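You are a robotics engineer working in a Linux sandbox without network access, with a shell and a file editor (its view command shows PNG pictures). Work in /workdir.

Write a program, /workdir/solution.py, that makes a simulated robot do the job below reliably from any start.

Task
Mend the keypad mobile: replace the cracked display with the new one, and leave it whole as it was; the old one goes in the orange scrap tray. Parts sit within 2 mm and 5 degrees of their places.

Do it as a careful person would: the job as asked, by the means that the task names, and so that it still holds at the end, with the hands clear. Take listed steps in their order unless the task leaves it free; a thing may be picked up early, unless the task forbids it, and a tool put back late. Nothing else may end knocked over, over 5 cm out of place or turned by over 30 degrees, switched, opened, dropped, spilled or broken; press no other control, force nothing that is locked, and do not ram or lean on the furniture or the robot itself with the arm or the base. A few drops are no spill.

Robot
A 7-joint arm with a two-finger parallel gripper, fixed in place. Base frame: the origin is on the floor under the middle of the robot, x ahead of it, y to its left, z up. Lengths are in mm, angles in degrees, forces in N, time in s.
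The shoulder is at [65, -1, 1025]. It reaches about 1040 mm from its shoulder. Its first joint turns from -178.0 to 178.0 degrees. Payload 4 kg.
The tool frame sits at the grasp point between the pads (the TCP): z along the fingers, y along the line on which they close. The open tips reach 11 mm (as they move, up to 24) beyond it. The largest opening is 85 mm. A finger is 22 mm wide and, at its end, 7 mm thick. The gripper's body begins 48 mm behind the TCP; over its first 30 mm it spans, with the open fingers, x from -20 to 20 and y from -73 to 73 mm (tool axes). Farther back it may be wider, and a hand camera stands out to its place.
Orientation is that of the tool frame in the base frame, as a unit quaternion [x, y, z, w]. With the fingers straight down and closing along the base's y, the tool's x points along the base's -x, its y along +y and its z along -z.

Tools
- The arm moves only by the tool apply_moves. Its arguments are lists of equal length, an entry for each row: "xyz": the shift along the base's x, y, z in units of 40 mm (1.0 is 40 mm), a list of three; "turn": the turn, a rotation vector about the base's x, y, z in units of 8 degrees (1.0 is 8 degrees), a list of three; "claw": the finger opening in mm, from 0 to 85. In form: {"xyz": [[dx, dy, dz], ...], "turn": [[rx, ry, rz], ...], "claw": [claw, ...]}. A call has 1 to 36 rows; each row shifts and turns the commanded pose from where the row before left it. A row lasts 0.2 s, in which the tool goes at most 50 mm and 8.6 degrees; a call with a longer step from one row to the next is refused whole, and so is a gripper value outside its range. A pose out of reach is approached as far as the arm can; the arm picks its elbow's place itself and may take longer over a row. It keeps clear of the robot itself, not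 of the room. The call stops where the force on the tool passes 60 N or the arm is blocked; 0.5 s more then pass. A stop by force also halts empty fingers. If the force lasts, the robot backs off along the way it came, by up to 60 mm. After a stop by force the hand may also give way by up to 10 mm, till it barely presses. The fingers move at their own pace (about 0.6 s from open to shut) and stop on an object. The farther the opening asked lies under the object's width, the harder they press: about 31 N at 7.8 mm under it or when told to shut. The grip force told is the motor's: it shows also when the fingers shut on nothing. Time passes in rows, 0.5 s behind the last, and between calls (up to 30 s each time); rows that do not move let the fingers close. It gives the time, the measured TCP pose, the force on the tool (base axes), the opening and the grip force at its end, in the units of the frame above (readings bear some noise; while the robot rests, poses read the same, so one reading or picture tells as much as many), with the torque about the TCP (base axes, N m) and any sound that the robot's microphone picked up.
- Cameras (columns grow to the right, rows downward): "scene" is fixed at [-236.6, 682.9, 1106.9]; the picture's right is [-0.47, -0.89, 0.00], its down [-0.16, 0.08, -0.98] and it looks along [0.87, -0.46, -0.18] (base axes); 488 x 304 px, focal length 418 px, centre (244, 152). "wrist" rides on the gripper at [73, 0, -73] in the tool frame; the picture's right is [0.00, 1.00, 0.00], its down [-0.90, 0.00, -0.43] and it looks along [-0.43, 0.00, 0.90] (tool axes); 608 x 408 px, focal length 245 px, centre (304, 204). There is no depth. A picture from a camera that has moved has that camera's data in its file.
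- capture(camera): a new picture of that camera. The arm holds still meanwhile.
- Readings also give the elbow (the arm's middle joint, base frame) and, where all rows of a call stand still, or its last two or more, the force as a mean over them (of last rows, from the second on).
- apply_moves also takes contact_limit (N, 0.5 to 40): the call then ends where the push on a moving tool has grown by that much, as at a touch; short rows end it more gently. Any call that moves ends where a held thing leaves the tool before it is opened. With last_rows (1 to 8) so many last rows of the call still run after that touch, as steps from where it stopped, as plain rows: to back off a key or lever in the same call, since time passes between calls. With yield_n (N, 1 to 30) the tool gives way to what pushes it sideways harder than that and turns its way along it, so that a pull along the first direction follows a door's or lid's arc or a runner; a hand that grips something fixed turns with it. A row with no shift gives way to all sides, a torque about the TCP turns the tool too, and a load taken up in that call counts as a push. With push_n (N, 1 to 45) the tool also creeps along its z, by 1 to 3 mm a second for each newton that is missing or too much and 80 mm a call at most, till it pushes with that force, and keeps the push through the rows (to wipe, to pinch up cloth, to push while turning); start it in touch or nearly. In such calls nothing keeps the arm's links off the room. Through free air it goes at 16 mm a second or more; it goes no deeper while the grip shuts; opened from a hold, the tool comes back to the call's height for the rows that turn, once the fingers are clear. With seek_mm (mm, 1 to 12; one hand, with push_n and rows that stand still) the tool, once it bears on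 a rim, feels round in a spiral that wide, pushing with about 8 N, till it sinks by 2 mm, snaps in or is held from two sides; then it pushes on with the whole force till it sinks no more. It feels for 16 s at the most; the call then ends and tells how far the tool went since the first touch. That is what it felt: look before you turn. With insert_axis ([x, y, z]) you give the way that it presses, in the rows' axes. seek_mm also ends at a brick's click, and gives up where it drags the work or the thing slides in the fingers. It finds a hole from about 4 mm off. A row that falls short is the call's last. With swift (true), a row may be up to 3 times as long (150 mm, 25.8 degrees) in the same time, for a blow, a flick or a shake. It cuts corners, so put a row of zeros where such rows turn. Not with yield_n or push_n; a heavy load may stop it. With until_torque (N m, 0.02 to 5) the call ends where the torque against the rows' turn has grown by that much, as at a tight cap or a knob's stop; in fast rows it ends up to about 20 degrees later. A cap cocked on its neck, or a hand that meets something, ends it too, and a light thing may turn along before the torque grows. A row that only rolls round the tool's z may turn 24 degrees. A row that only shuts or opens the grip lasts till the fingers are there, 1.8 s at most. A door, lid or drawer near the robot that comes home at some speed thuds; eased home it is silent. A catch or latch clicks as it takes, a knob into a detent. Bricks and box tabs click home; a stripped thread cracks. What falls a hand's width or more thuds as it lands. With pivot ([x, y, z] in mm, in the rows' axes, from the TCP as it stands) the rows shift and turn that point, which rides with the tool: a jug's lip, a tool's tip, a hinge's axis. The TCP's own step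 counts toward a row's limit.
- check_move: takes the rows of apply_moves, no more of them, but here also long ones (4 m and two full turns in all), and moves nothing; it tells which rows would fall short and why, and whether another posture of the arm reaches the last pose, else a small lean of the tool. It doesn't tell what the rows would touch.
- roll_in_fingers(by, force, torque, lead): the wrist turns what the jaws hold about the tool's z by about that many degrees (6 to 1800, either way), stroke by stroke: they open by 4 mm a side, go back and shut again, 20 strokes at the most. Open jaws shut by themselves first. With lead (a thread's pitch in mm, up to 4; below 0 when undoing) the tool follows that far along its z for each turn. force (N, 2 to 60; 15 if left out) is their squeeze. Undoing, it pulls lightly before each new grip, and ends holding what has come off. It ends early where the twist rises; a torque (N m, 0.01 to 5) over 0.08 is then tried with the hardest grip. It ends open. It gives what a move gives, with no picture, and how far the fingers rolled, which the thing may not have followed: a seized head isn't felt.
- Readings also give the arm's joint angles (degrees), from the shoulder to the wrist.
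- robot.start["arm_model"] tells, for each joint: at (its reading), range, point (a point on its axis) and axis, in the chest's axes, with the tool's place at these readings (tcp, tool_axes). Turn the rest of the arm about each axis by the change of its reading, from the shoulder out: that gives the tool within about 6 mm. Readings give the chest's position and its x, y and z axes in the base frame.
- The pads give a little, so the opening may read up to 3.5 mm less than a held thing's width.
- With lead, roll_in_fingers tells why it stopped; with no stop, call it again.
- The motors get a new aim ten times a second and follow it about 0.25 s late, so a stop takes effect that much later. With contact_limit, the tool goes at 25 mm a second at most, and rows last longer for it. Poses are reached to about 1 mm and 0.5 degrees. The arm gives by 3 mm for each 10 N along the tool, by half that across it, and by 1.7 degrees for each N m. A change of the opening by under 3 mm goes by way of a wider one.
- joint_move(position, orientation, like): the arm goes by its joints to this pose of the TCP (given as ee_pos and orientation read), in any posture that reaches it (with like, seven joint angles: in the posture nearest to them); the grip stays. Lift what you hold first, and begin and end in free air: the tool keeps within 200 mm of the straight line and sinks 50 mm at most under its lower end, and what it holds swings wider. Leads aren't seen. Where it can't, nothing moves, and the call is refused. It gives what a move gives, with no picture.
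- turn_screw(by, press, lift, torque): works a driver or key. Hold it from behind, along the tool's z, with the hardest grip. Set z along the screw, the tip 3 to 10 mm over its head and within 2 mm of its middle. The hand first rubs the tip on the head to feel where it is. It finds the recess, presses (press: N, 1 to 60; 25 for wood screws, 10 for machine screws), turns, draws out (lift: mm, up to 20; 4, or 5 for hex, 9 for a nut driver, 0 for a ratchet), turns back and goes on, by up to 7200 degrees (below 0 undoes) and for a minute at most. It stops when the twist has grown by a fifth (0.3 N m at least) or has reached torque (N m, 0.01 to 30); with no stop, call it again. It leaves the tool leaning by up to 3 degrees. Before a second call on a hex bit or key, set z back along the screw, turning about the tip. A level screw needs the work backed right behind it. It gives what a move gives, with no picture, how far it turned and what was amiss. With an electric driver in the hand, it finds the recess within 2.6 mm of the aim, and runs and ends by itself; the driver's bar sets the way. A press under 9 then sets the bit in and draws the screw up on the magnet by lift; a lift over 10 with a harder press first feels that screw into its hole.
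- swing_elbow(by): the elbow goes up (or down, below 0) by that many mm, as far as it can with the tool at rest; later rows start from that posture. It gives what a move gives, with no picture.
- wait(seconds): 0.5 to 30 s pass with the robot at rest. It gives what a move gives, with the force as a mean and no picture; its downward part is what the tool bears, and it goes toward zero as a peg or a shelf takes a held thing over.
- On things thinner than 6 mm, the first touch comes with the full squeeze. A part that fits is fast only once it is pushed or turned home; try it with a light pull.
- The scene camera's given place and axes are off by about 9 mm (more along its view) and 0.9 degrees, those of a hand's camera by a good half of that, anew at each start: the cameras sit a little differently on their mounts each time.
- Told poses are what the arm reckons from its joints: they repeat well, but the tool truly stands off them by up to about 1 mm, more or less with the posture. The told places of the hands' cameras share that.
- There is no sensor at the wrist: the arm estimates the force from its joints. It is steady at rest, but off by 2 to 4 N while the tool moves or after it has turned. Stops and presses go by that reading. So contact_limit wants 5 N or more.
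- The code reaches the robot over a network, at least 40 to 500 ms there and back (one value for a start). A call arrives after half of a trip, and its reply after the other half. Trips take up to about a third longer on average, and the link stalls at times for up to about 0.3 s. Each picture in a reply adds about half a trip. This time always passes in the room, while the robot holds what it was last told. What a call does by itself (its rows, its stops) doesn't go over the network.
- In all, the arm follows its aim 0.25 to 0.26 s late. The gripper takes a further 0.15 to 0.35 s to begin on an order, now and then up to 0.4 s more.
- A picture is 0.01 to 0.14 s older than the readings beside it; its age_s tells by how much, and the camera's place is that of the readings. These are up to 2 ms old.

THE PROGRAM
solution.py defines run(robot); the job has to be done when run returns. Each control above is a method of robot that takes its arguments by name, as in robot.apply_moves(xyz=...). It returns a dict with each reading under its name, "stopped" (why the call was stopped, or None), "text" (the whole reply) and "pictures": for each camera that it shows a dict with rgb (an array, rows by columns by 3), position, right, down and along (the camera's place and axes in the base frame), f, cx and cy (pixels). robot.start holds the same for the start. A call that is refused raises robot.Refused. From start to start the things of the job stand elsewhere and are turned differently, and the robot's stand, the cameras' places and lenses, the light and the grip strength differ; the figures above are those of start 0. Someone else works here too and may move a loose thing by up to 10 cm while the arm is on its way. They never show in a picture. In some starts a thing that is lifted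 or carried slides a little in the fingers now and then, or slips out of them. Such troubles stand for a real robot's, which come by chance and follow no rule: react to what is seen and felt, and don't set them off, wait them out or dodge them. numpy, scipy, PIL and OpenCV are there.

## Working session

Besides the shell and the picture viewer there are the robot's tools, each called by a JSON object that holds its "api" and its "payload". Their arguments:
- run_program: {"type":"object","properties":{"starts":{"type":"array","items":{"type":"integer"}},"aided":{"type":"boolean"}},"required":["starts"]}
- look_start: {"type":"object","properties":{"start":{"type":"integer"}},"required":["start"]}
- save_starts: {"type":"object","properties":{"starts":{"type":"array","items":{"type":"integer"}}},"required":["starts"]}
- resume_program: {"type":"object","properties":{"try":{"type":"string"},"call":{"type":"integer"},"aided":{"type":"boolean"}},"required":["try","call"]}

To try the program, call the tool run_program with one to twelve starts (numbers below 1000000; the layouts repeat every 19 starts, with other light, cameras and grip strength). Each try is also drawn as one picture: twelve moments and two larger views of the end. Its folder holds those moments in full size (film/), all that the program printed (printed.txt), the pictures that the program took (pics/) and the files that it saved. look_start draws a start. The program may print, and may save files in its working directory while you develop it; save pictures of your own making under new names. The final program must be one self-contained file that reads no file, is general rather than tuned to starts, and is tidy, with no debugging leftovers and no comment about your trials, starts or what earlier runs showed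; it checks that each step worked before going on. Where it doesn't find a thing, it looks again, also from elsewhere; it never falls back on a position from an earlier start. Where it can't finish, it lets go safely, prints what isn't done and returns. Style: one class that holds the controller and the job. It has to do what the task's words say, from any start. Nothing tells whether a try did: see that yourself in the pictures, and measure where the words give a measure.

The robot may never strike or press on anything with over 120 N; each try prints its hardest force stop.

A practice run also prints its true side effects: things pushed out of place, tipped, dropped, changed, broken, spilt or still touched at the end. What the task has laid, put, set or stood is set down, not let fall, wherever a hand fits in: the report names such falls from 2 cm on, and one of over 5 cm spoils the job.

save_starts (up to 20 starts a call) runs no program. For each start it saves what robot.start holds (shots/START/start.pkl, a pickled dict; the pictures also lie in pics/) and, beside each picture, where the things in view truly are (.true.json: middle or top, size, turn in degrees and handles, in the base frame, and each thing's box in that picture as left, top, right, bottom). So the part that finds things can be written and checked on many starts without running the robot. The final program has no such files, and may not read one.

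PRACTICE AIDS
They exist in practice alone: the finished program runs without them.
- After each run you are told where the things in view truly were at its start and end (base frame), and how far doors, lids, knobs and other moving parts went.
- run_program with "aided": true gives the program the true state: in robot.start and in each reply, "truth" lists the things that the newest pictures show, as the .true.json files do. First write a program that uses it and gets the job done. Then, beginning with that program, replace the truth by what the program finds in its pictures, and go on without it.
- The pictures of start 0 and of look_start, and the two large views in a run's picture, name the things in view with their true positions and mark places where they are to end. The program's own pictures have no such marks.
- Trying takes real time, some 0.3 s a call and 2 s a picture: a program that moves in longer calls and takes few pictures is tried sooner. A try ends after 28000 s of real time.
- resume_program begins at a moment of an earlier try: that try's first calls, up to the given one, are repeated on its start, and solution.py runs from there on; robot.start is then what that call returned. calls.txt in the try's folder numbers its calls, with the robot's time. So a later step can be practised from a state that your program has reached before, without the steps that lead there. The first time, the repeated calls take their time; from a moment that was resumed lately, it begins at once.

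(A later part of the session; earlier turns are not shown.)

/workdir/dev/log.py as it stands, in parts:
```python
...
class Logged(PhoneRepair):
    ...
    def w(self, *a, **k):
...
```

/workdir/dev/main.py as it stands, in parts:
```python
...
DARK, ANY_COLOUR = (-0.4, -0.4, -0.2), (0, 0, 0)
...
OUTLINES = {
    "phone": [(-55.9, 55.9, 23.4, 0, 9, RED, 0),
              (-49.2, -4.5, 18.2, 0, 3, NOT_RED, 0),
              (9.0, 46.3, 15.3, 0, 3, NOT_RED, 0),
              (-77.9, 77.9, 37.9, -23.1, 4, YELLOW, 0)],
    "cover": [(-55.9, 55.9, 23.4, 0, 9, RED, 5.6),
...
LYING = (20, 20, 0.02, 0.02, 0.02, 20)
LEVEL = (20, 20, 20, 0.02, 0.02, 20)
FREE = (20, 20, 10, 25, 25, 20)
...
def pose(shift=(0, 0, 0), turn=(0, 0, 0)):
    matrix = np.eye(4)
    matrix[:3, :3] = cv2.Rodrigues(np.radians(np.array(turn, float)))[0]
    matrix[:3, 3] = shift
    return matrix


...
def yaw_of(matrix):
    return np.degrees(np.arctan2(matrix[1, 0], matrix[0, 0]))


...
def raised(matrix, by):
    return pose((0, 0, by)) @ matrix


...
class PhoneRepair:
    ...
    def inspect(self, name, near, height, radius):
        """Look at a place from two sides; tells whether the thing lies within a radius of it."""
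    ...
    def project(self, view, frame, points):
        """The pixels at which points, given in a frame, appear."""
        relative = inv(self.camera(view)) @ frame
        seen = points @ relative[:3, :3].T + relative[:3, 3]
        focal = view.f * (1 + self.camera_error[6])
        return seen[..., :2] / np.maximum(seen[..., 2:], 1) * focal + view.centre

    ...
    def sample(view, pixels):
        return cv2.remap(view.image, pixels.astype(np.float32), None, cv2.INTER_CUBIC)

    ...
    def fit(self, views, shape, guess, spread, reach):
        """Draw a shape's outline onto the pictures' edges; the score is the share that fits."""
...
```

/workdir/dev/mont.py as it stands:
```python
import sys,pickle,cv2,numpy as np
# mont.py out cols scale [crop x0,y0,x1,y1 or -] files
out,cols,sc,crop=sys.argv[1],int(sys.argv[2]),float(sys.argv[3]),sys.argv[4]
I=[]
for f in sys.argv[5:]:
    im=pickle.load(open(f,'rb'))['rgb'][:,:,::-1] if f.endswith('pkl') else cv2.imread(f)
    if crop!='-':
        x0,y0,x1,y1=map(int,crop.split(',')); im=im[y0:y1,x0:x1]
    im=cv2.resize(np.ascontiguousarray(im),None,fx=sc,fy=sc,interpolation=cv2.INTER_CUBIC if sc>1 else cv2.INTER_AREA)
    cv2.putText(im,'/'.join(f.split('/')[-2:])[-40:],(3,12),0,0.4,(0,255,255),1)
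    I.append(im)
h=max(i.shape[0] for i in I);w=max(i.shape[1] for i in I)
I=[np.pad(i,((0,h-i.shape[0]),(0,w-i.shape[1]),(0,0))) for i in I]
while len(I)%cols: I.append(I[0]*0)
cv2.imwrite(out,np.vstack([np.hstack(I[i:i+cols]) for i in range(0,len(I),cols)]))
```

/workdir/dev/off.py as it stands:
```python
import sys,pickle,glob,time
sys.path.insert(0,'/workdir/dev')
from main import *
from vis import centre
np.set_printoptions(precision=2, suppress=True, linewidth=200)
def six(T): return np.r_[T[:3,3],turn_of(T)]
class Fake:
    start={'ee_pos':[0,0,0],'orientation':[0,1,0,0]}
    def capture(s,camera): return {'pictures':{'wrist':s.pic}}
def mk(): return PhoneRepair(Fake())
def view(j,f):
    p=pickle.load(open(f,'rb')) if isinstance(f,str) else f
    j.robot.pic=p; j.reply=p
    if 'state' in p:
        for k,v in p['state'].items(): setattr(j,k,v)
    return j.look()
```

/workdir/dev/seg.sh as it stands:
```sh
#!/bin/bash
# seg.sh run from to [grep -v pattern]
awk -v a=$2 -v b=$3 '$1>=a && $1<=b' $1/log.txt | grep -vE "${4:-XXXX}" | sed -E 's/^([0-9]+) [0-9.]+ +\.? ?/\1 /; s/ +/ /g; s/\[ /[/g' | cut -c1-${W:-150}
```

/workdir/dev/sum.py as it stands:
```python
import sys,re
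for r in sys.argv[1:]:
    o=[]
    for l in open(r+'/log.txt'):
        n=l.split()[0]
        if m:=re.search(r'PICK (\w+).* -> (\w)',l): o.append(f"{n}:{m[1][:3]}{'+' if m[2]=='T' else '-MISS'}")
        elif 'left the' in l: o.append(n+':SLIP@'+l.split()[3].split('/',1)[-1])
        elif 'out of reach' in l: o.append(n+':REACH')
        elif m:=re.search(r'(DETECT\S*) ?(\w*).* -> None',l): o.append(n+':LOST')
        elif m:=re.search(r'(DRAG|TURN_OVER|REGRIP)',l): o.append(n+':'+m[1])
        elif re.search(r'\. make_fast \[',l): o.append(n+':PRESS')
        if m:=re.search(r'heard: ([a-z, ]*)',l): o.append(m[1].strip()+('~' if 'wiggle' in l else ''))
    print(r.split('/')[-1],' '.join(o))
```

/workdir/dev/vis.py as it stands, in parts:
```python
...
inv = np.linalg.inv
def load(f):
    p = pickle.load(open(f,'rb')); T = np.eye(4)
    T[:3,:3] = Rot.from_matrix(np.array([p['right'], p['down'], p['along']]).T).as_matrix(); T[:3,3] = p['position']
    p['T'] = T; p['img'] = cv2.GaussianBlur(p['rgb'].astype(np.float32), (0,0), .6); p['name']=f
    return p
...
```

{"api": "run_program", "payload": {"starts": [13,14,8,19,21,22,23,24], "aided": true}}

```text
start 13: the program ran to its end; ended at 292 s after 266 calls; force stops 0; side effects: none; picture: runs/016_start13/film.png
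truly, at the start (base frame, mm): new display middle [547.0, 343.0, 815.0], turned -68.0 degrees; keypad phone middle [435.0, 463.0, 821.0], turned -45.0 degrees; black keypad middle [416.0, 482.0, 827.0], turned -45.0 degrees; red front cover middle [435.0, 463.0, 827.0], turned -45.0 degrees; cracked display middle [453.0, 445.0, 826.0], turned -45.0 degrees; scrap top [643.0, 247.0, 804.0], turned -45.0 degrees; display rest middle [547.0, 343.0, 806.0], turned -68.0 degrees; keypad phone leaflet middle [547.0, 575.0, 933.0], turned -45.0 degrees
truly, at the end (base frame, mm): new display middle [453.0, 445.0, 826.0], turned -45.0 degrees; keypad phone middle [435.0, 463.0, 821.0], turned -45.0 degrees; black keypad middle [416.0, 482.0, 827.0], turned -45.0 degrees; red front cover middle [435.0, 463.0, 827.0], turned -45.0 degrees; cracked display middle [644.0, 252.0, 806.0], turned -42.0 degrees; scrap top [643.0, 247.0, 804.0], turned -45.0 degrees; keypad phone leaflet middle [547.0, 575.0, 933.0], turned -45.0 degrees; display rest middle [547.0, 343.0, 806.0], turned -68.0 degrees; orange scrap tray middle [643.0, 247.0, 811.0], turned -45.0 degrees; screen warmer middle [714.0, 700.0, 839.0], turned 135.0 degrees; warmer plug middle [792.0, 410.0, 844.0], turned 135.0 degrees; warmer cord middle [824.0, 511.0, 817.0]
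truly, parts that move: glass cleaner trigger turns from 0 (shut) to 20 (open) degrees: -0 at the start, -0 to -0 on the way, -0 at the end
The display is replaced and the phone is closed.

start 14: the program ran to its end; ended at 278 s after 242 calls; force stops 0; side effects: none; picture: runs/016_start14/film.png
truly, at the start (base frame, mm): new display middle [512.0, 298.0, 815.0], turned -55.0 degrees; keypad phone middle [400.0, 428.0, 821.0], turned -45.0 degrees; black keypad middle [380.0, 447.0, 827.0], turned -45.0 degrees; red front cover middle [400.0, 428.0, 827.0], turned -45.0 degrees; cracked display middle [418.0, 409.0, 826.0], turned -45.0 degrees; scrap top [608.0, 212.0, 804.0], turned -45.0 degrees
truly, at the end (base frame, mm): new display middle [418.0, 410.0, 826.0], turned -45.0 degrees; keypad phone middle [400.0, 428.0, 821.0], turned -45.0 degrees; black keypad middle [380.0, 447.0, 827.0], turned -45.0 degrees; red front cover middle [400.0, 428.0, 827.0], turned -45.0 degrees; cracked display middle [607.0, 216.0, 806.0], turned -45.0 degrees; scrap top [608.0, 212.0, 804.0], turned -45.0 degrees; keypad phone leaflet middle [512.0, 540.0, 933.0], turned -45.0 degrees; display rest middle [512.0, 298.0, 806.0], turned -55.0 degrees; orange scrap tray middle [608.0, 212.0, 811.0], turned -45.0 degrees; screen warmer middle [679.0, 665.0, 839.0], turned 135.0 degrees; warmer plug middle [757.0, 375.0, 844.0], turned 135.0 degrees; warmer cord middle [789.0, 476.0, 817.0]
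The display is replaced and the phone is closed.

start 8: the program ran to its end; ended at 298 s after 228 calls; force stops 0; side effects: none; picture: runs/016_start8/film.png
truly, at the start (base frame, mm): new display middle [485.0, 356.0, 815.0], turned -57.0 degrees; keypad phone middle [400.0, 499.0, 821.0], turned -45.0 degrees; black keypad middle [380.0, 518.0, 827.0], turned -45.0 degrees; red front cover middle [400.0, 499.0, 827.0], turned -45.0 degrees; cracked display middle [418.0, 480.0, 826.0], turned -45.0 degrees; scrap top [608.0, 283.0, 804.0], turned -45.0 degrees; display rest middle [485.0, 356.0, 806.0], turned -57.0 degrees; keypad phone leaflet middle [507.0, 604.0, 933.0], turned -47.0 degrees; orange scrap tray middle [608.0, 283.0, 811.0], turned -45.0 degrees
truly, at the end (base frame, mm): new display middle [418.0, 480.0, 826.0], turned -45.0 degrees; keypad phone middle [400.0, 499.0, 821.0], turned -45.0 degrees; black keypad middle [380.0, 518.0, 827.0], turned -45.0 degrees; red front cover middle [400.0, 499.0, 827.0], turned -45.0 degrees; cracked display middle [607.0, 284.0, 806.0], turned -45.0 degrees; scrap top [608.0, 283.0, 804.0], turned -45.0 degrees; keypad phone leaflet middle [507.0, 604.0, 933.0], turned -47.0 degrees; display rest middle [485.0, 356.0, 806.0], turned -57.0 degrees; orange scrap tray middle [608.0, 283.0, 811.0], turned -45.0 degrees; screen warmer middle [679.0, 735.0, 839.0], turned 135.0 degrees; warmer plug middle [757.0, 445.0, 844.0], turned 135.0 degrees; warmer cord middle [789.0, 547.0, 817.0]
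The display is replaced and the phone is closed.

start 19: the program ran to its end; ended at 408 s after 260 calls; force stops 0; side effects: none; picture: runs/016_start19/film.png
truly, at the start (base frame, mm): new display middle [605.0, 236.0, 815.0], turned -57.0 degrees; keypad phone middle [506.0, 392.0, 821.0], turned -45.0 degrees; black keypad middle [486.0, 412.0, 827.0], turned -45.0 degrees; red front cover middle [506.0, 392.0, 827.0], turned -45.0 degrees; cracked display middle [524.0, 374.0, 826.0], turned -45.0 degrees; scrap top [714.0, 177.0, 804.0], turned -45.0 degrees; display rest middle [605.0, 236.0, 806.0], turned -57.0 degrees
truly, at the end (base frame, mm): new display middle [524.0, 374.0, 826.0], turned -45.0 degrees; keypad phone middle [506.0, 392.0, 821.0], turned -45.0 degrees; black keypad middle [486.0, 412.0, 827.0], turned -45.0 degrees; steel screen frame middle [524.0, 374.0, 827.0], turned -45.0 degrees; red front cover middle [506.0, 392.0, 827.0], turned -45.0 degrees; cracked display middle [715.0, 179.0, 806.0], turned -45.0 degrees; scrap top [717.0, 179.0, 804.0], turned -45.0 degrees; keypad phone leaflet middle [618.0, 505.0, 933.0], turned -45.0 degrees; display rest middle [605.0, 236.0, 806.0], turned -57.0 degrees; orange scrap tray middle [717.0, 179.0, 811.0], turned -45.0 degrees; screen warmer middle [785.0, 629.0, 839.0], turned 135.0 degrees; warmer plug middle [863.0, 339.0, 844.0], turned 135.0 degrees; warmer cord middle [895.0, 441.0, 817.0]
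The display is replaced and the phone is closed.

start 21: the program ran to its end; ended at 288 s after 234 calls; force stops 0; side effects: none; picture: runs/016_start21/film.png
truly, at the start (base frame, mm): new display middle [663.0, 361.0, 815.0], turned -40.0 degrees; keypad phone middle [541.0, 499.0, 821.0], turned -45.0 degrees; black keypad middle [522.0, 518.0, 827.0], turned -45.0 degrees; red front cover middle [541.0, 499.0, 827.0], turned -45.0 degrees; cracked display middle [559.0, 480.0, 826.0], turned -45.0 degrees; scrap top [750.0, 283.0, 804.0], turned -45.0 degrees
truly, at the end (base frame, mm): new display middle [559.0, 480.0, 826.0], turned -45.0 degrees; keypad phone middle [541.0, 499.0, 821.0], turned -45.0 degrees; black keypad middle [522.0, 518.0, 827.0], turned -45.0 degrees; steel screen frame middle [559.0, 480.0, 827.0], turned -45.0 degrees; red front cover middle [541.0, 499.0, 827.0], turned -45.0 degrees; cracked display middle [751.0, 289.0, 806.0], turned -45.0 degrees; scrap top [752.0, 285.0, 804.0], turned -45.0 degrees; keypad phone leaflet middle [626.0, 631.0, 933.0], turned -45.0 degrees; display rest middle [663.0, 361.0, 806.0], turned -40.0 degrees; orange scrap tray middle [752.0, 285.0, 811.0], turned -45.0 degrees; screen warmer middle [820.0, 735.0, 839.0], turned 135.0 degrees; warmer plug middle [898.0, 445.0, 844.0], turned 135.0 degrees; warmer cord middle [930.0, 547.0, 817.0]
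truly, parts that move: glass cleaner trigger turns from 0 (shut) to 20 (open) degrees: -0 at the start, -0 to -0 on the way, -0 at the end
The display is replaced and the phone is closed.

start 22: the program ran to its end; ended at 321 s after 232 calls; force stops 0; side effects: none; picture: runs/016_start22/film.png
truly, at the start (base frame, mm): new display middle [511.0, 380.0, 815.0], turned -21.0 degrees; keypad phone middle [400.0, 499.0, 821.0], turned -45.0 degrees; black keypad middle [380.0, 518.0, 827.0], turned -45.0 degrees; red front cover middle [400.0, 499.0, 827.0], turned -45.0 degrees; cracked display middle [418.0, 480.0, 826.0], turned -45.0 degrees; scrap top [608.0, 283.0, 804.0], turned -45.0 degrees; orange scrap tray middle [608.0, 283.0, 811.0], turned -45.0 degrees; display rest middle [511.0, 380.0, 806.0], turned -21.0 degrees
truly, at the end (base frame, mm): new display middle [418.0, 480.0, 826.0], turned -46.0 degrees; keypad phone middle [400.0, 499.0, 821.0], turned -45.0 degrees; black keypad middle [380.0, 518.0, 827.0], turned -45.0 degrees; red front cover middle [400.0, 499.0, 827.0], turned -45.0 degrees; cracked display middle [609.0, 286.0, 806.0], turned -45.0 degrees; scrap top [611.0, 286.0, 804.0], turned -45.0 degrees; keypad phone leaflet middle [512.0, 611.0, 933.0], turned -45.0 degrees; display rest middle [511.0, 380.0, 806.0], turned -21.0 degrees; orange scrap tray middle [611.0, 286.0, 811.0], turned -45.0 degrees; screen warmer middle [679.0, 735.0, 839.0], turned 135.0 degrees; warmer plug middle [757.0, 445.0, 844.0], turned 135.0 degrees; warmer cord middle [789.0, 547.0, 817.0]
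The display is replaced and the phone is closed.

start 23: the program ran to its end; ended at 308 s after 240 calls; force stops 0; side effects: none; picture: runs/016_start23/film.png
truly, at the start (base frame, mm): new display middle [466.0, 271.0, 815.0], turned -51.0 degrees; keypad phone middle [364.0, 392.0, 821.0], turned -45.0 degrees; black keypad middle [345.0, 412.0, 827.0], turned -45.0 degrees; red front cover middle [364.0, 392.0, 827.0], turned -45.0 degrees; cracked display middle [383.0, 374.0, 826.0], turned -45.0 degrees; scrap top [573.0, 177.0, 804.0], turned -45.0 degrees; keypad phone leaflet middle [476.0, 505.0, 933.0], turned -45.0 degrees; display rest middle [466.0, 271.0, 806.0], turned -51.0 degrees; orange scrap tray middle [573.0, 177.0, 811.0], turned -45.0 degrees
truly, at the end (base frame, mm): new display middle [382.0, 374.0, 826.0], turned -45.0 degrees; keypad phone middle [364.0, 392.0, 821.0], turned -45.0 degrees; black keypad middle [345.0, 412.0, 827.0], turned -45.0 degrees; red front cover middle [364.0, 392.0, 827.0], turned -45.0 degrees; cracked display middle [572.0, 180.0, 806.0], turned -45.0 degrees; scrap top [573.0, 177.0, 804.0], turned -45.0 degrees; keypad phone leaflet middle [476.0, 505.0, 933.0], turned -45.0 degrees; display rest middle [466.0, 271.0, 806.0], turned -51.0 degrees; orange scrap tray middle [573.0, 177.0, 811.0], turned -45.0 degrees; screen warmer middle [643.0, 629.0, 839.0], turned 135.0 degrees
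truly, parts that move: glass cleaner trigger turns from 0 (shut) to 20 (open) degrees: -0 at the start, -0 to -0 on the way, -0 at the end
The display is replaced and the phone is closed.

start 24: the program ran to its end; ended at 275 s after 232 calls; force stops 0; side effects: none; picture: runs/016_start24/film.png
truly, at the start (base frame, mm): new display middle [571.0, 270.0, 815.0], turned -48.0 degrees; keypad phone middle [435.0, 392.0, 821.0], turned -45.0 degrees; black keypad middle [416.0, 412.0, 827.0], turned -45.0 degrees; red front cover middle [435.0, 392.0, 827.0], turned -45.0 degrees; cracked display middle [453.0, 374.0, 826.0], turned -45.0 degrees; scrap top [643.0, 177.0, 804.0], turned -45.0 degrees
truly, at the end (base frame, mm): new display middle [453.0, 374.0, 826.0], turned -45.0 degrees; keypad phone middle [435.0, 392.0, 821.0], turned -45.0 degrees; black keypad middle [416.0, 412.0, 827.0], turned -45.0 degrees; red front cover middle [435.0, 392.0, 827.0], turned -45.0 degrees; cracked display middle [642.0, 178.0, 806.0], turned -45.0 degrees; scrap top [643.0, 176.0, 804.0], turned -45.0 degrees; keypad phone leaflet middle [547.0, 505.0, 933.0], turned -45.0 degrees; display rest middle [571.0, 270.0, 806.0], turned -48.0 degrees; orange scrap tray middle [643.0, 176.0, 811.0], turned -45.0 degrees; screen warmer middle [714.0, 629.0, 839.0], turned 135.0 degrees; warmer plug middle [792.0, 339.0, 844.0], turned 135.0 degrees; warmer cord middle [824.0, 441.0, 817.0]
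The display is replaced and the phone is closed.
```

```bash
cd /workdir && cp dev/main.py dev/main_v5.py && python3 dev/sum.py runs/016*; grep -hE "DETECT (frame|cover|new display)" runs/016*/log.txt | awk '$1>140' | sed -E 's/ +/ /g; s/.*DETECT //; s/\(array//; s/score.*free/free/' | grep -E "27\.|29\.|28\.|30\." | sort | cut -c1-140
```

```text
016_start13 pop 49:cov+ pop 78:fra+ 93:SLIP@travel/rise 94:fra-MISS 94:TURN_OVER 111:fra+ 138:cra+ 143:SLIP@carry/travel 166:new+ 192:fra+ snap 216:PRESS 234:cov+ snap~ 260:PRESS
016_start14 pop 54:cov+ pop 82:fra+ 108:cra+ 137:new+ 165:fra+ snap~ 187:PRESS 206:cov+ snap 236:PRESS
016_start19 pop 56:cov+ pop 84:fra+ 109:cra+ 138:new+ 167:new+ 195:fra+ snap~ 215:PRESS 233:cov+ snap~ 254:PRESS
016_start21 pop 48:cov+ pop 76:fra+ 103:cra+ 132:new+ 161:fra+ snap~ 186:PRESS 204:cov+ snap 228:PRESS
016_start22 pop 48:cov+ pop 75:fra+ 102:cra+ 134:new+ 164:fra+ snap~ pop 187:PRESS snap 205:cov+ snap~ 226:PRESS
016_start23 pop 49:cov+ pop 79:fra+ 104:cra+ 138:new+ 166:fra+ snap 188:PRESS 210:cov+ snap 234:PRESS
016_start24 pop 49:cov+ pop 77:fra+ 104:cra+ 133:new+ 165:fra+ snap~ pop 187:PRESS snap 206:cov+ snap 226:PRESS
016_start8 pop 52:cov+ pop 83:fra+ 108:cra+ 140:new+ 168:fra+ 172:SLIP@descend 184:PRESS snap 202:cov+ snap 222:PRESS
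cover -> ([ 0.0, -0.1, 29.6, 0.0, -0.0, -0.2]), 'cover', 0.88) free [-0.0 -0.1 29.6 0.1 -0.2 -0.2]
cover -> ([ 0.0, 0.2, 29.6, 0.0, -0.0, -0.1]), 'cover', 0.79) free [-0.1 0.2 29.9 0.1 0.1 -0.1]
cover -> ([ 0.1, -0.1, 29.6, 0.0, -0.0, 0.1]), 'cover', 0.87) free [-0.0 -0.2 30.0 0.4 0.0 0.1]
cover -> ([ 0.1, -0.1, 29.6, 0.0, -0.0, 0.1]), 'cover', 0.94) free [ 0.1 -0.1 29.8 0.6 -0.1 0.1]
cover -> ([ 0.1, -0.1, 29.6, 0.0, 0.0, 0.2]), 'cover', 0.79) free [ 0.1 -0.1 29.8 0.5 0.2 0.2]
cover -> ([ 0.1, 0.0, 29.6, 0.0, -0.0, -0.2]), 'cover', 0.88) free [ 0.1 -0.0 29.4 0.6 -0.2 -0.2]
cover -> ([ 0.1, 0.1, 29.6, 0.0, -0.0, -0.2]), 'cover', 0.92) free [ 0.1 0.1 29.9 0.7 0.1 -0.2]
cover -> ([ 0.2, -0.0, 29.6, -0.0, -0.0, -0.2]), 'cover', 0.92) free [ 0.1 -0.1 29.9 0.5 0.1 -0.2]
cover -> ([ 0.2, -0.1, 29.6, 0.0, -0.0, 0.0]), 'cover', 0.89) free [ 0.2 -0.2 29.5 0.2 -0.1 0.0]
cover -> ([ 0.2, 0.0, 29.6, 0.0, -0.0, 0.4]), 'cover', 0.79) free [ 0.1 -0.0 29.8 0.8 0.1 0.4]
cover -> ([ 0.2, 0.1, 29.6, 0.0, 0.0, -0.0]), 'cover', 0.87) free [ 0.3 0.1 29.5 0.0 0.0 -0.0]
cover -> ([ 0.3, -0.0, 29.6, 0.0, 0.0, 0.2]), 'cover', 0.83) free [ 0.3 -0.0 29.9 0.1 0.3 0.2]
cover -> ([ 0.3, -0.1, 29.6, 0.0, -0.0, 0.4]), 'cover', 0.91) free [ 0.2 -0.2 29.7 0.6 0.0 0.4]
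cover -> ([ 0.3, -0.1, 29.6, 0.0, 0.0, 0.0]), 'cover', 0.9) free [ 0.3 -0.1 29.7 0.7 0.1 0.0]
cover -> ([ 0.4, 0.1, 29.6, 0.0, 0.0, -0.0]), 'cover', 0.88) free [ 0.4 0.0 29.6 1.2 0.2 -0.0]
cover -> ([-0.0, 0.1, 29.6, -0.0, 0.0, -0.1]), 'cover', 0.94) free [ 0.0 0.1 29.6 -0.0 0.0 -0.1]
frame -> ([25.8, 0.6, 29.5, -0.4, -0.9, 1.6]), 'frame', 0.67) free [25.8 0.6 29.5 -0.4 -0.9 1.6]
frame -> ([25.9, -0.2, 27.8, -0.0, -0.0, 0.0]), 'frame', 0.77) free [25.9 -0.4 28.6 1.2 -1.0 0.0]
frame -> ([26.0, -0.1, 27.8, -0.0, -0.0, -0.0]), 'frame', 0.79) free [26.0 -0.1 28.1 -0.2 -0.8 -0.0]
frame -> ([26.0, -0.1, 27.8, -0.0, 0.0, -0.0]), 'frame', 0.68) free [26.0 -0.1 29.2 0.5 -0.7 0.1]
frame -> ([26.0, -0.4, 27.8, 0.0, -0.0, -0.1]), 'frame', 0.82) free [25.8 -0.3 28.7 -0.1 -0.4 -0.1]
frame -> ([26.0, 0.0, 27.8, -0.0, -0.0, -0.1]), 'frame', 0.72) free [25.9 -0.0 27.9 0.2 -1.0 -0.2]
frame -> ([26.0, 0.4, 27.8, -0.0, 0.0, 1.5]), 'frame', 0.77) free [26.0 0.3 28.7 0.0 -0.5 1.6]
frame -> ([26.1, -0.0, 28.3, -1.0, -3.9, -0.5]), 'frame', 0.67) free [26.1 -0.0 28.3 -1.0 -3.9 -0.5]
frame -> ([26.1, -0.0, 29.3, -4.0, 0.6, -0.1]), 'frame', 0.76) free [26.1 -0.0 29.3 -4.0 0.6 -0.1]
frame -> ([26.1, -0.3, 27.8, -0.0, -0.0, -0.1]), 'frame', 0.81) free [25.8 -0.3 28.3 0.4 -0.3 -0.1]
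frame -> ([26.1, -0.5, 27.8, 0.0, 0.0, -0.5]), 'frame', 0.69) free [26.0 -0.3 29.0 0.1 -0.2 -0.3]
frame -> ([26.2, 0.2, 29.8, -0.2, -0.6, -0.4]), 'frame', 0.66) free [26.2 0.2 29.8 -0.2 -0.6 -0.4]
frame -> ([26.2, 0.4, 27.8, -0.0, -0.0, 0.4]), 'frame', 0.65) free [26.2 0.4 27.9 -0.2 -0.7 0.3]
frame -> ([26.3, -0.0, 27.8, -0.0, -0.0, -0.3]), 'frame', 0.64) free [26.2 -0.1 28.6 0.5 -0.7 -0.4]
frame -> ([26.4, 0.4, 27.8, -0.0, -0.0, 0.5]), 'frame', 0.68) free [26.1 0.3 28.6 -0.0 -0.3 0.4]
frame -> ([26.5, 0.1, 27.8, -0.0, -0.0, -0.6]), 'frame', 0.57) free [26.2 -0.1 29.2 -0.1 0.1 -0.1]
new display -> ([25.7, -0.1, 27.2, -0.0, -0.0, -0.2]), 'new display', 0.88) free [25.5 -0.0 27.8 -0.4 -0.8 -0.1]
new display -> ([25.8, -0.1, 27.2, 0.0, -0.0, 0.1]), 'new display', 0.82) free [25.7 -0.2 27.6 1.2 -1.4 0.1]
new display -> ([25.9, 0.0, 27.2, -0.0, -0.0, 0.1]), 'new display', 0.88) free [25.8 0.0 27.6 -0.3 -0.8 0.1]
new display -> ([26.0, 0.0, 27.2, -0.0, -0.0, -0.2]), 'new display', 0.87) free [25.9 0.0 27.6 -0.2 -0.9 -0.2]
new display -> ([26.1, -0.2, 27.2, -0.0, -0.0, 0.1]), 'new display', 0.79) free [25.6 -0.2 28.3 -0.2 -0.2 0.1]
new display -> ([26.2, -0.2, 27.2, -0.0, -0.0, -0.2]), 'new display', 0.85) free [26.0 -0.2 27.9 0.2 -0.4 -0.2]
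new display -> ([26.2, -0.2, 27.2, 0.0, -0.0, -0.4]), 'new display', 0.75) free [26.1 -0.2 28.2 -0.1 -0.8 -0.6]
new display -> ([26.2, 0.0, 27.2, 0.0, -0.0, 0.1]), 'new display', 0.71) free [26.0 0.1 27.9 0.5 -0.8 0.2]
new display -> ([26.4, -0.3, 28.7, 0.2, 2.3, 0.1]), 'new display', 0.61) free [26.4 -0.3 28.7 0.2 2.3 0.1]
```

View /workdir/runs/016_start22/film.png

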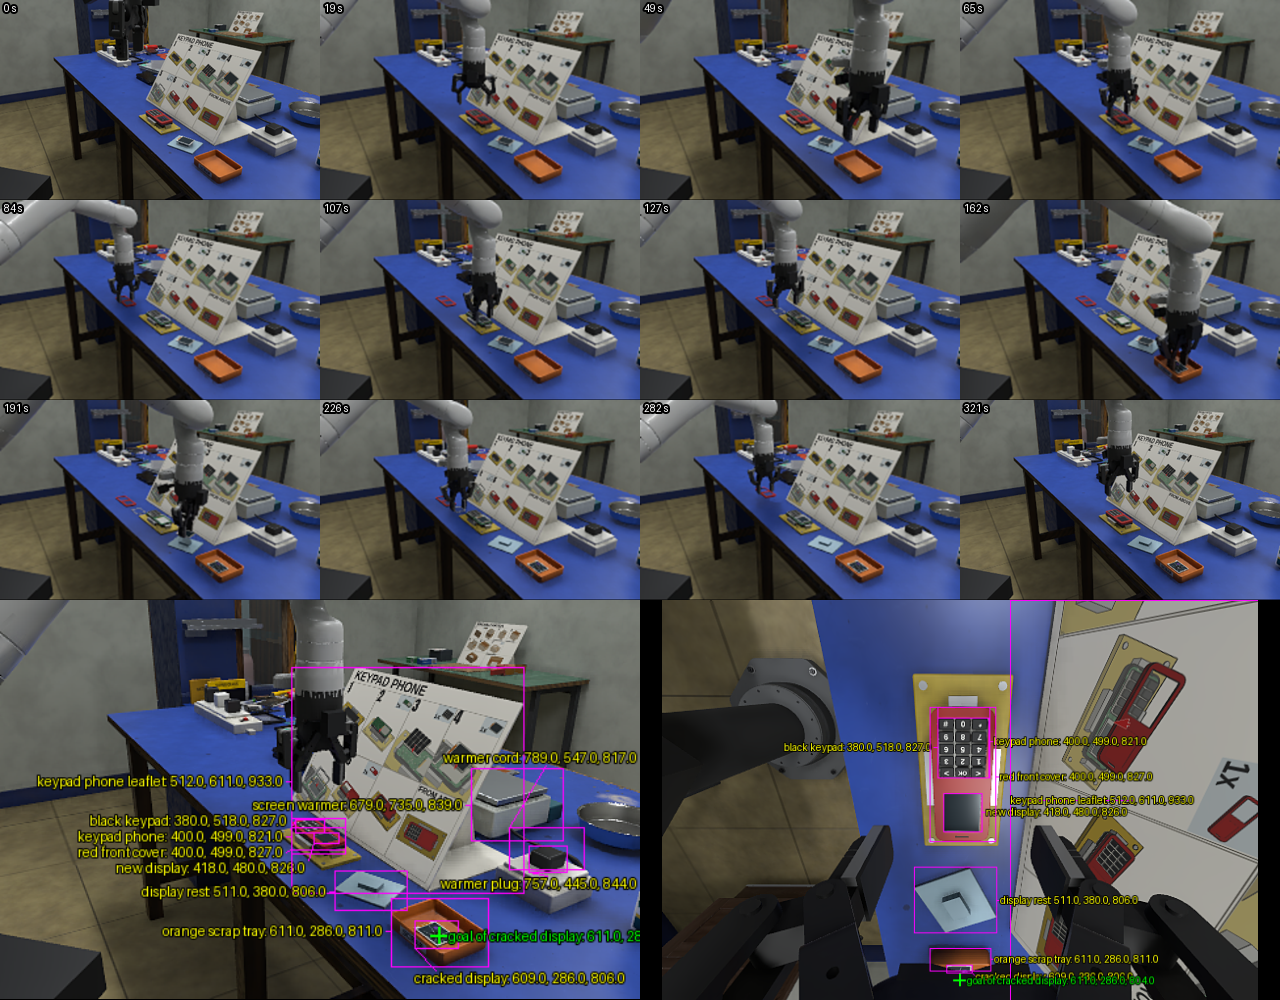

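```bash
cd /workdir && W=175 dev/seg.sh runs/016_start13 76 101 "travel \[|rise \[" ; echo; W=175 dev/seg.sh runs/016_start13 142 152 "travel \[|rise \["; echo; W=175 dev/seg.sh runs/016_start8 166 178 "XXX"; echo;  W=175 dev/seg.sh runs/016_start19 138 172 "descend|travel"
```

```text
76 pick [26.4 0.6 53.6 0.0 0.3 0.2] F [0.3 0.4 0.1] w 36.7 31.8 heard: pop
78 PICK frame -> True
81 TRUE frame [-127.6 -11.7 1.0] yaw 5.0 tilt 0 [800.0, 803.0]
81 TRUE cracked [26.6 0.4 26.0] yaw 0.0 tilt 0 [824.0, 827.0]
83 DETECT frame -> (array([-127.7, -12.5, 4.5, 0.4, -1.0, 5.4]), "frame's back", 0.9) score [0.95] 698 free [-127.6 -12.5 4.7 1.3 0.4 5.5]
83 IS_ASIDE frame -> False
83 IS_ASIDE frame -> False
85 FREE_SPOT frame -> [-142.0 -66.0 0.0 0.0 0.0 0.0]
87 pick/descend [-129.2 -12.3 28.8 0.5 -1.0 5.3] F [-0.9 2.2 1.8] w 44.5 0.3
88 pick/descend [-127.7 -12.4 28.7 0.6 -0.9 5.3] F [-0.7 1.8 1.3] w 44.5 0.1
89 pick/descend [-128.5 -12.9 25.4 0.6 -0.9 5.9] F [-1.2 2.2 1.2] w 44.5 0.0
90 lay_out/pick [-128.7 -12.4 22.5 0.6 -0.9 5.8] F [-2.0 3.0 2.7] w 44.5 0.5
91 lay_out/pick/grip [-128.7 -12.5 23.4 0.7 -0.7 5.8] F [-1.6 2.9 3.1] w 36.7 13.0
92 lay_out/pick [-128.5 -13.1 30.5 0.6 -0.9 5.8] F [0.9 0.9 -0.3] w 36.7 12.5
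94 PICK frame -> False
94 LAY_OUT frame -> None
94 TURN_OVER frame -> None
96 TRUE frame [-124.0 0.3 1.0] yaw 10.0 tilt 0 [800.0, 803.0]
98 DETECT frame -> (array([-124.6, 0.3, 2.6, 2.6, -0.7, 10.2]), 'frame', 0.86) score [0.95] 686 free [-124.6 0.2 3.9 0.5 -0.3 10.2]

142 TRUE cracked [297.4 -4.1 12.0] yaw 2.0 tilt 4 [809.0, 815.0]
142 DETECT_TRAY -> (array([298.3, -5.0, 22.0, 0.0, 0.0, -0.0]), 'tray', 0.0)
144 scrap/set_down/descend [297.8 -5.0 35.2 0.3 -0.1 0.0] F [0.4 -0.0 -0.7] w 30.8 0.0
145 scrap/set_down/descend [299.4 -5.8 33.7 0.1 0.1 -0.0] F [-0.8 0.2 0.7] w 30.8 0.1
146 scrap/set_down/touch [299.5 -4.1 31.1 0.1 0.1 -0.0] F [1.1 -1.7 1.1] w 30.8 0.1 stopped in row 6: the force on the tool changed by as much as was asked; the commanded pose
147 scrap/set_down/touch [299.2 -4.5 30.9 0.3 0.2 0.0] F [0.8 -0.4 2.4] w 30.8 0.3
148 scrap/set_down/release [299.2 -5.2 40.8 0.0 0.3 -0.0] F [1.0 -1.1 -1.6] w 30.8 0.0
151 TRUE cracked [297.4 -2.7 6.0] yaw 3.0 tilt 0 [804.0, 807.0]

166 pick [-124.8 -13.4 29.0 0.1 0.0 -0.2] F [-0.3 -0.9 -0.6] w 36.9 12.4
167 carry/travel/rise [-124.5 -13.4 58.9 0.1 0.0 -0.2] F [0.7 -0.4 0.6] w 36.9 13.9
168 pick/carry/travel [-123.5 -14.1 59.0 0.3 -0.0 -0.2] F [0.3 -0.4 0.3] w 36.9 13.6
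168 PICK frame -> True
169 TRUE frame [-123.9 -13.8 38.3] yaw 0.0 tilt 0 [836.0, 839.0]
169 CHECK_HOLD -> True in hand [-0.5 0.2 -20.3 0.0 -0.0 -0.1] score [0.85] 46
170 carry_to_seat/carry/travel [27.8 -0.4 58.7 0.1 0.0 -0.2] F [-0.3 0.6 0.3] w 36.9 13.8
171 TRUE frame [26.7 0.3 29.3] yaw 1.0 tilt 0 [827.0, 830.0]
171 CHECK_HOLD -> True in hand [-2.8 0.3 -26.7 -0.0 -4.0 -0.1] score [0.56] 46
172 snap_on/descend [28.5 -0.6 58.4 0.1 -0.3 -0.1] F [0.6 -0.2 -1.2] w 32.5 0.1 stopped in row 1: the held thing left the tool; the commanded pose is now the measured one
173 snap_on [27.8 -0.4 53.3 0.1 -0.2 -0.1] F [0.1 0.4 0.4] w 32.5 0.0
174 snap_on/release [27.3 0.3 65.6 0.1 -0.2 -0.1] F [-0.4 -0.1 -0.7] w 32.5 0.0
175 locate/inspect/travel [86.2 -0.7 60.6 -0.0 0.6 0.1] F [-0.1 -0.4 -1.2] w 70.5 0.1
177 locate/inspect/travel [25.5 0.6 60.3 0.0 0.3 -0.3] F [1.1 -0.3 -0.4] w 70.5 0.1
178 DETECT frame -> (array([25.8, 0.6, 29.5, -0.4, -0.9, 1.6]), 'frame', 0.67) score [0.67] 2 free [25.8 0.6 29.5 -0.4 -0.9 1.6]

138 PICK new display -> True
139 TRUE new [181.4 -40.0 38.7] yaw -12.0 tilt 1 [836.0, 840.0]
139 CHECK_HOLD -> True in hand [0.7 -0.1 -20.0 -0.0 -0.0 0.0] score [0.87] 46
141 TRUE new [25.9 1.3 38.7] yaw 0.0 tilt 1 [836.0, 840.0]
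141 CHECK_HOLD -> True in hand [4.1 -0.1 -23.8 0.0 -4.2 0.0] score [0.75] 46
153 lay_in_seat/release/grip [23.8 -0.2 53.0 -0.2 4.1 0.1] F [-3.1 -1.3 1.8] w 39.2 0.0
154 lay_in_seat/release [23.9 -0.5 65.1 -0.2 4.1 0.1] F [-1.5 -0.2 -0.7] w 39.2 0.0
156 TRUE new [23.7 0.6 26.7] yaw 0.0 tilt 2 [824.0, 829.0]
158 DETECT new display -> (array([26.4, -0.3, 28.7, 0.2, 2.3, 0.1]), 'new display', 0.61) score [0.61] 2 free [26.4 -0.3 28.7 0.2 2.3 0.1]
163 pick [26.9 0.2 47.1 0.4 2.3 0.2] F [1.3 -0.1 1.2] w 41.3 0.1
164 pick/grip [27.2 0.2 49.1 0.6 2.1 0.3] F [1.0 0.1 2.4] w 34.0 13.6
165 pick [27.1 -0.3 54.6 0.5 2.2 0.2] F [1.6 -0.8 -0.7] w 34.0 13.5
167 PICK new display -> True
168 TRUE new [23.0 1.3 37.7] yaw 0.0 tilt 1 [835.0, 839.0]
168 CHECK_HOLD -> True in hand [-3.8 0.0 -19.9 0.0 -1.7 -0.0] score [0.79] 46
170 TRUE new [26.6 2.0 37.7] yaw 0.0 tilt 1 [835.0, 839.0]
170 CHECK_HOLD -> True in hand [-3.9 0.0 -19.9 0.0 -1.7 -0.0] score [0.86] 46
```

```bash
cd /workdir && python3 dev/mont.py /tmp/m.png 3 2.6 225,70,385,270 runs/016_start19/p_141* runs/016_start19/p_156* runs/016_start19/p_158* runs/016_start13/p_081* runs/016_start13/p_083* runs/014_start9/p_148*
cd dev; cat > t9.py <<'E'
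from off import *
j=mk()
for r in sorted(glob.glob('../runs/01[3-9]*')+glob.glob('../runs/0[2-9]*')):
    fs=sorted(glob.glob(r+'/p_*inspect.pkl'))
    for a,b in zip(fs[::2],fs[1::2]):
        p=pickle.load(open(b,'rb'))
        ts=[t for t in p['truth'] or [] if t['name']=='steel screen frame' and norm(np.array(t['centre'][:2])-p['ee_pos'][:2])<12 and t['foot_top_z'][1]<805]
        if not ts or p['ee_pos'][2]>900: continue
        vs=[view(j,a),view(j,p)]; t=ts[0]
        T=pose((*t['centre'][:2],j.bench[2,3]+2.8),(0,0,t['yaw']))
        o=[]
        for sp in (FREE,LEVEL,LYING):
            f=[max((j.fit(vs,s,raised(T,dz),sp,4) for dz in ((0,) if sp is LYING else (-2,0,2))),key=lambda f:f.score) for s in ('frame',"frame's back")]
            o+=[f[0].score,f[1].score-f[0].score]
            if sp is LEVEL: z=[x.pose[2,3]-T[2,3] for x in f]
        print(b[8:-12].ljust(18),str(t['tilt']).ljust(3),np.array(o),np.round(z,1))
E
python3 t9.py
```

```text
013_start11/p_092  0   [ 0.92 -0.04  0.91 -0.05  0.9  -0.21] [1.  2.2]
013_start11/p_150  0   [ 0.87 -0.01  0.86  0.    0.9  -0.21] [1.  2.3]
013_start12/p_095  0   [ 0.91 -0.05  0.89 -0.03  0.9  -0.06] [0.2 1.2]
013_start12/p_162  0   [ 0.92 -0.03  0.9  -0.02  0.91 -0.05] [0.3 1.2]
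013_start13/p_096  0   [ 0.95 -0.06  0.94 -0.08  0.89 -0.13] [1.4 2.3]
013_start14/p_093  0   [ 0.9  -0.07  0.9  -0.08  0.91 -0.1 ] [0.4 1.8]
013_start14/p_162  0   [ 0.74 -0.06  0.74 -0.07  0.73 -0.12] [0.9 2. ]
013_start15/p_093  0   [ 0.93 -0.05  0.93 -0.06  0.94 -0.09] [0.5 1.9]
013_start15/p_160  0   [ 0.88  0.    0.87  0.02  0.89 -0.05] [0.3 1.7]
013_start15/p_172  0   [ 0.9  -0.04  0.89 -0.02  0.93 -0.15] [0.7 2.1]
013_start16/p_094  0   [ 0.91 -0.04  0.9  -0.04  0.93 -0.1 ] [0.6 1.8]
013_start16/p_155  0   [ 0.75 -0.02  0.75 -0.02  0.76 -0.09] [0.3 1.7]
013_start16/p_171  0   [ 0.94 -0.05  0.93 -0.05  0.94 -0.11] [0.9 1.9]
013_start19/p_095  0   [ 0.92 -0.06  0.91 -0.08  0.91 -0.14] [0.8 1.6]
013_start19/p_154  0   [ 0.92 -0.06  0.92 -0.05  0.93 -0.13] [0.6 2.3]
013_start2/p_099   0   [ 0.93 -0.07  0.93 -0.06  0.94 -0.1 ] [0.8 2.3]
013_start2/p_161   0   [ 0.94 -0.04  0.94 -0.04  0.94 -0.12] [0.9 2. ]
013_start20/p_095  0   [ 0.81 -0.01  0.81 -0.03  0.84 -0.19] [0.9 2. ]
013_start20/p_156  0   [ 0.92 -0.05  0.91 -0.07  0.94 -0.23] [0.8 2. ]
013_start8/p_093   0   [ 0.9  -0.05  0.89 -0.04  0.92 -0.16] [0.7 2. ]
013_start8/p_156   0   [ 0.88  0.02  0.88  0.02  0.91 -0.14] [0.4 2.1]
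014_start2/p_128   0   [ 0.95 -0.07  0.92 -0.06  0.86 -0.04] [1.4 1.9]
014_start2/p_147   180 [0.85 0.07 0.91 0.01 0.89 0.06] [0.9 0.9]
014_start6/p_131   0   [ 0.87 -0.05  0.87 -0.04  0.88 -0.14] [0.5 1.7]
014_start6/p_153   180 [0.83 0.06 0.88 0.01 0.86 0.05] [0.5 0.6]
014_start9/p_127   0   [ 0.79  0.01  0.8   0.    0.84 -0.17] [1.1 2.5]
014_start9/p_148   180 [0.74 0.09 0.76 0.06 0.72 0.01] [-0.4  1.7]
016_start13/p_083  0   [ 0.86  0.04  0.86  0.03  0.87 -0.02] [0.1 1.7]
016_start13/p_102  0   [ 0.88  0.01  0.87  0.02  0.89 -0.05] [0.2 1.8]
016_start13/p_124  0   [ 0.93 -0.05  0.92 -0.04  0.95 -0.13] [0.7 2.1]
016_start13/p_183  0   [ 0.9  -0.05  0.9  -0.06  0.89 -0.14] [1.  2.4]
016_start14/p_094  0   [ 0.87  0.02  0.87  0.03  0.9  -0.07] [0.3 2.1]
016_start14/p_154  0   [ 0.9  -0.06  0.9  -0.08  0.85 -0.05] [1.3 2.6]
016_start19/p_096  0   [ 0.9  -0.06  0.88 -0.04  0.88 -0.14] [0.8 1.7]
016_start19/p_185  0   [ 0.91 -0.06  0.89 -0.06  0.91 -0.14] [0.6 1.6]
016_start21/p_088  0   [ 0.91 -0.01  0.9   0.01  0.93 -0.07] [0.5 2.1]
016_start21/p_152  0   [ 0.88  0.01  0.88  0.02  0.89 -0.06] [0.1 1.8]
016_start22/p_087  0   [ 0.83 -0.01  0.83 -0.02  0.82 -0.19] [1.1 2.3]
016_start22/p_155  0   [ 0.86 -0.02  0.85 -0.01  0.9  -0.21] [0.8 2.1]
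016_start23/p_091  0   [ 0.88 -0.    0.87  0.    0.91 -0.11] [0.7 1.9]
016_start23/p_157  0   [ 0.82 -0.02  0.81 -0.01  0.84 -0.1 ] [0.4 2. ]
016_start24/p_089  0   [ 0.82  0.04  0.82  0.05  0.83 -0.02] [0.2 1.6]
016_start24/p_156  0   [ 0.89 -0.02  0.88 -0.03  0.91 -0.1 ] [0.4 1.7]
016_start8/p_095   0   [ 0.81 -0.02  0.8  -0.02  0.82 -0.1 ] [0.3 1.7]
016_start8/p_156   0   [ 0.86 -0.03  0.85 -0.03  0.87 -0.13] [0.3 1.8]
```

View /tmp/m.png

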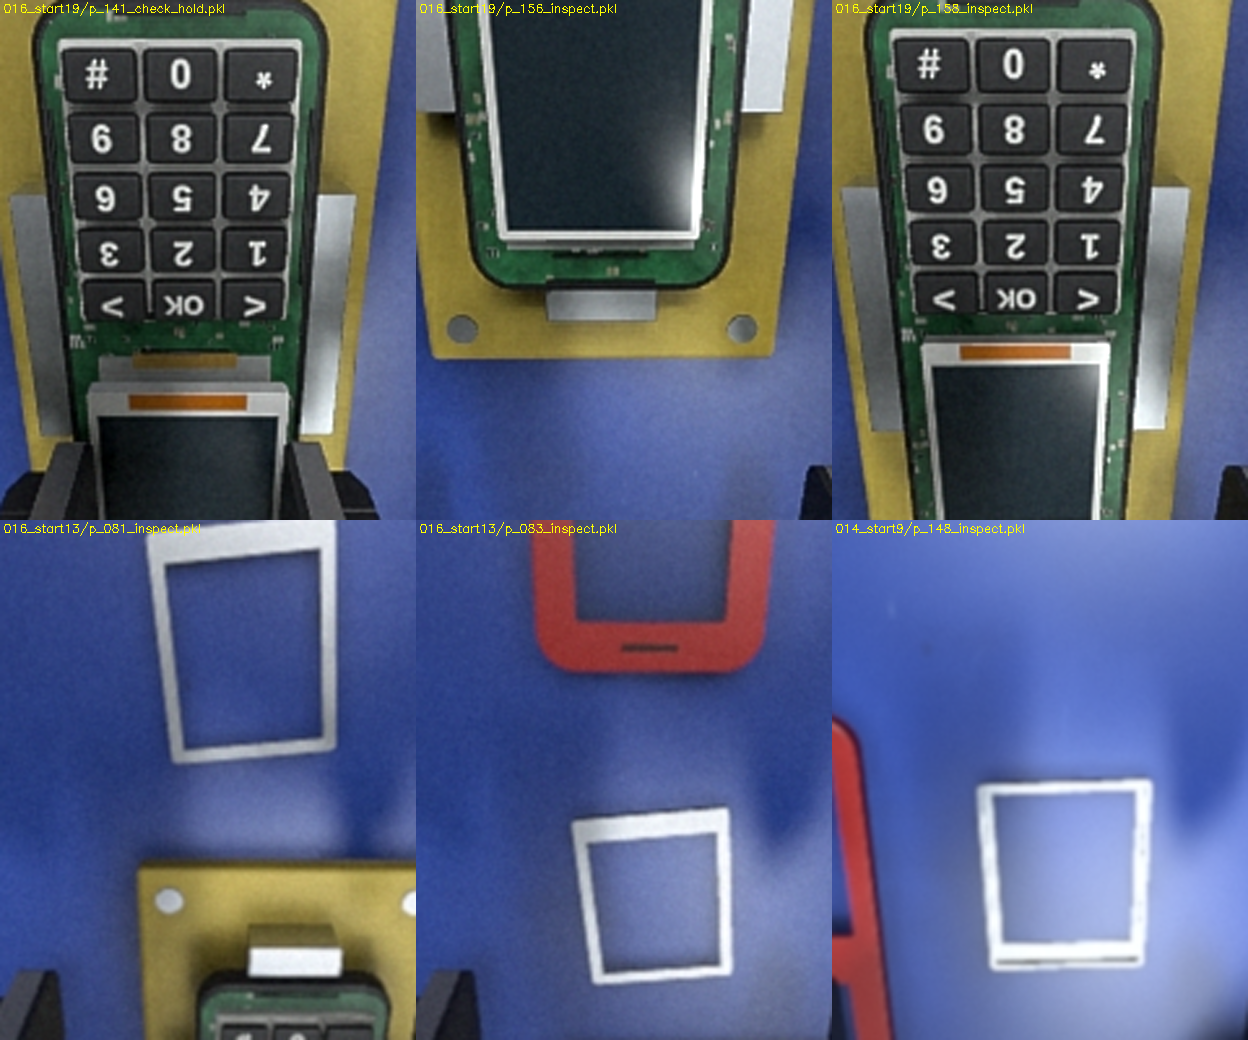

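```bash
cd /workdir/dev; cat > t9.py <<'E'
from off import *
j=mk()
R={0:[],180:[]}
for r in sorted(glob.glob('../runs/01[3-9]*')+glob.glob('../runs/0[2-9]*')):
    fs=sorted(glob.glob(r+'/p_*inspect.pkl'))
    for a,b in zip(fs[::2],fs[1::2]):
        p=pickle.load(open(b,'rb'))
        ts=[t for t in p['truth'] or [] if t['name']=='steel screen frame' and norm(np.array(t['centre'][:2])-p['ee_pos'][:2])<12 and t['foot_top_z'][1]<805]
        if not ts or p['ee_pos'][2]>900: continue
        vs=[view(j,a),view(j,p)]; t=ts[0]
        T=pose((*t['centre'][:2],j.bench[2,3]+2.8),(0,0,t['yaw']))
        f=j.fit(vs[:1],'frame',T,LYING,4)
        o=[]
        for v in vs:
            x=np.arange(-32,32.01,0.25); y=np.arange(-10,11,2.)
            X,Y=np.meshgrid(x,y); P=f.pose@pose(turn=(0,0,180*(abs(yaw_of(inv(j.bench)@f.pose))>90)))
            pr=j.sample(v,j.project(v,P,np.dstack([X,Y,0*X])))[...,0].mean(0)
            for half in (x<-8,x>8):
                q=pr[half]; on=x[half][q>(np.percentile(q,30)+q.max())/2]; o+=[on.min(),on.max()]
        o=np.array(o); w=o[1::2]-o[::2]
        R[t['tilt']].append(np.r_[w,w[2]-w[0],w[3]-w[1],(w[3]-w[1])-(w[2]-w[0])])
for k,v in R.items():
    v=np.array(v); print(k,len(v)); print(v if k else np.array([v.min(0),np.median(v,0),v.max(0)]))
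E
python3 t9.py
```

```text
0 42
[[ 5.5   2.25  5.25  2.25 -0.5  -0.25 -0.5 ]
 [ 5.75  2.75  5.75  2.75  0.    0.    0.  ]
 [ 6.    3.    6.    3.25  0.5   0.5   0.75]]
180 3
[[ 2.5   6.25  1.75  7.25 -0.75  1.    1.75]
 [ 2.5   6.5   1.75  7.   -0.75  0.5   1.25]
 [ 3.    6.25  2.    6.75 -1.    0.5   1.5 ]]
```

```bash
cd /workdir/dev; cat > t9.py <<'E'
from off import *
j=mk()
OUTLINES['f0']=[(-23.5, 23.5, 18.5, 0, 2, ANY_COLOUR, 0),(-17.4, 20.8, 15.8, 0, 2, ANY_COLOUR, 0)]
OUTLINES['b0']=[(-23.5, 23.5, 18.5, 0, 2, ANY_COLOUR, 0),(-17.4, 20.8, 15.8, -2.4, 2, ANY_COLOUR, 0)]
OUTLINES['b1']=[(-23.5, 23.5, 18.5, 0, 2, ANY_COLOUR, 0),(-17.4, 20.8, 15.8, -1.2, 2, ANY_COLOUR, 0)]
OUTLINES['b2']=[(-23.5, 23.5, 18.5, -1.2, 2, ANY_COLOUR, 0),(-17.4, 20.8, 15.8, -2.4, 2, ANY_COLOUR, 0)]
S=['frame','f0',"frame's back",'b0','b1','b2']
R={0:[],180:[]}
for r in sorted(glob.glob('../runs/01[3-9]*')+glob.glob('../runs/0[2-9]*')):
    fs=sorted(glob.glob(r+'/p_*inspect.pkl'))
    for a,b in zip(fs[::2],fs[1::2]):
        p=pickle.load(open(b,'rb'))
        ts=[t for t in p['truth'] or [] if t['name']=='steel screen frame' and norm(np.array(t['centre'][:2])-p['ee_pos'][:2])<12 and t['foot_top_z'][1]<805]
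        if not ts or p['ee_pos'][2]>900: continue
        vs=[view(j,a),view(j,p)]; t=ts[0]
        T=pose((*t['centre'][:2],j.bench[2,3]+2.8),(0,0,t['yaw']))
        o=np.array([j.fit(vs,s,T,LYING,4).score for s in S]); o[1:]-=o[0]
        R[t['tilt']].append(np.r_[o,j.fit(vs,'f0',T,LEVEL,4).pose[2,3]-T[2,3]])
for k,v in R.items():
    v=np.array(v); print(k,len(v)); print(v if k else np.array([v.min(0),np.median(v,0),v.max(0)]))
E
python3 t9.py; cd ..; python3 dev/mont.py /tmp/m.png 3 4 255,45,360,170 runs/014_start2/p_145* runs/014_start6/p_151* runs/014_start9/p_146*;  python3 dev/mont.py /tmp/m2.png 3 4 255,165,360,255 runs/014_start2/p_147* runs/014_start6/p_153* runs/014_start9/p_148*; python3 -c "
import cv2,numpy as np; cv2.imwrite('/tmp/m.png',np.vstack([cv2.imread('/tmp/m.png'),cv2.imread('/tmp/m2.png')]))"
```

```text
0 42
[[ 0.73 -0.04 -0.23 -0.2  -0.12 -0.28 -0.05]
 [ 0.9  -0.01 -0.11 -0.11 -0.05 -0.14  0.61]
 [ 0.95  0.01 -0.02 -0.04  0.05  0.03  1.46]]
180 3
[[ 0.89 -0.01  0.06  0.05  0.02 -0.07  0.78]
 [ 0.86 -0.    0.05  0.04  0.01 -0.03 -1.65]
 [ 0.72  0.01  0.01  0.01  0.05 -0.05  1.22]]
```

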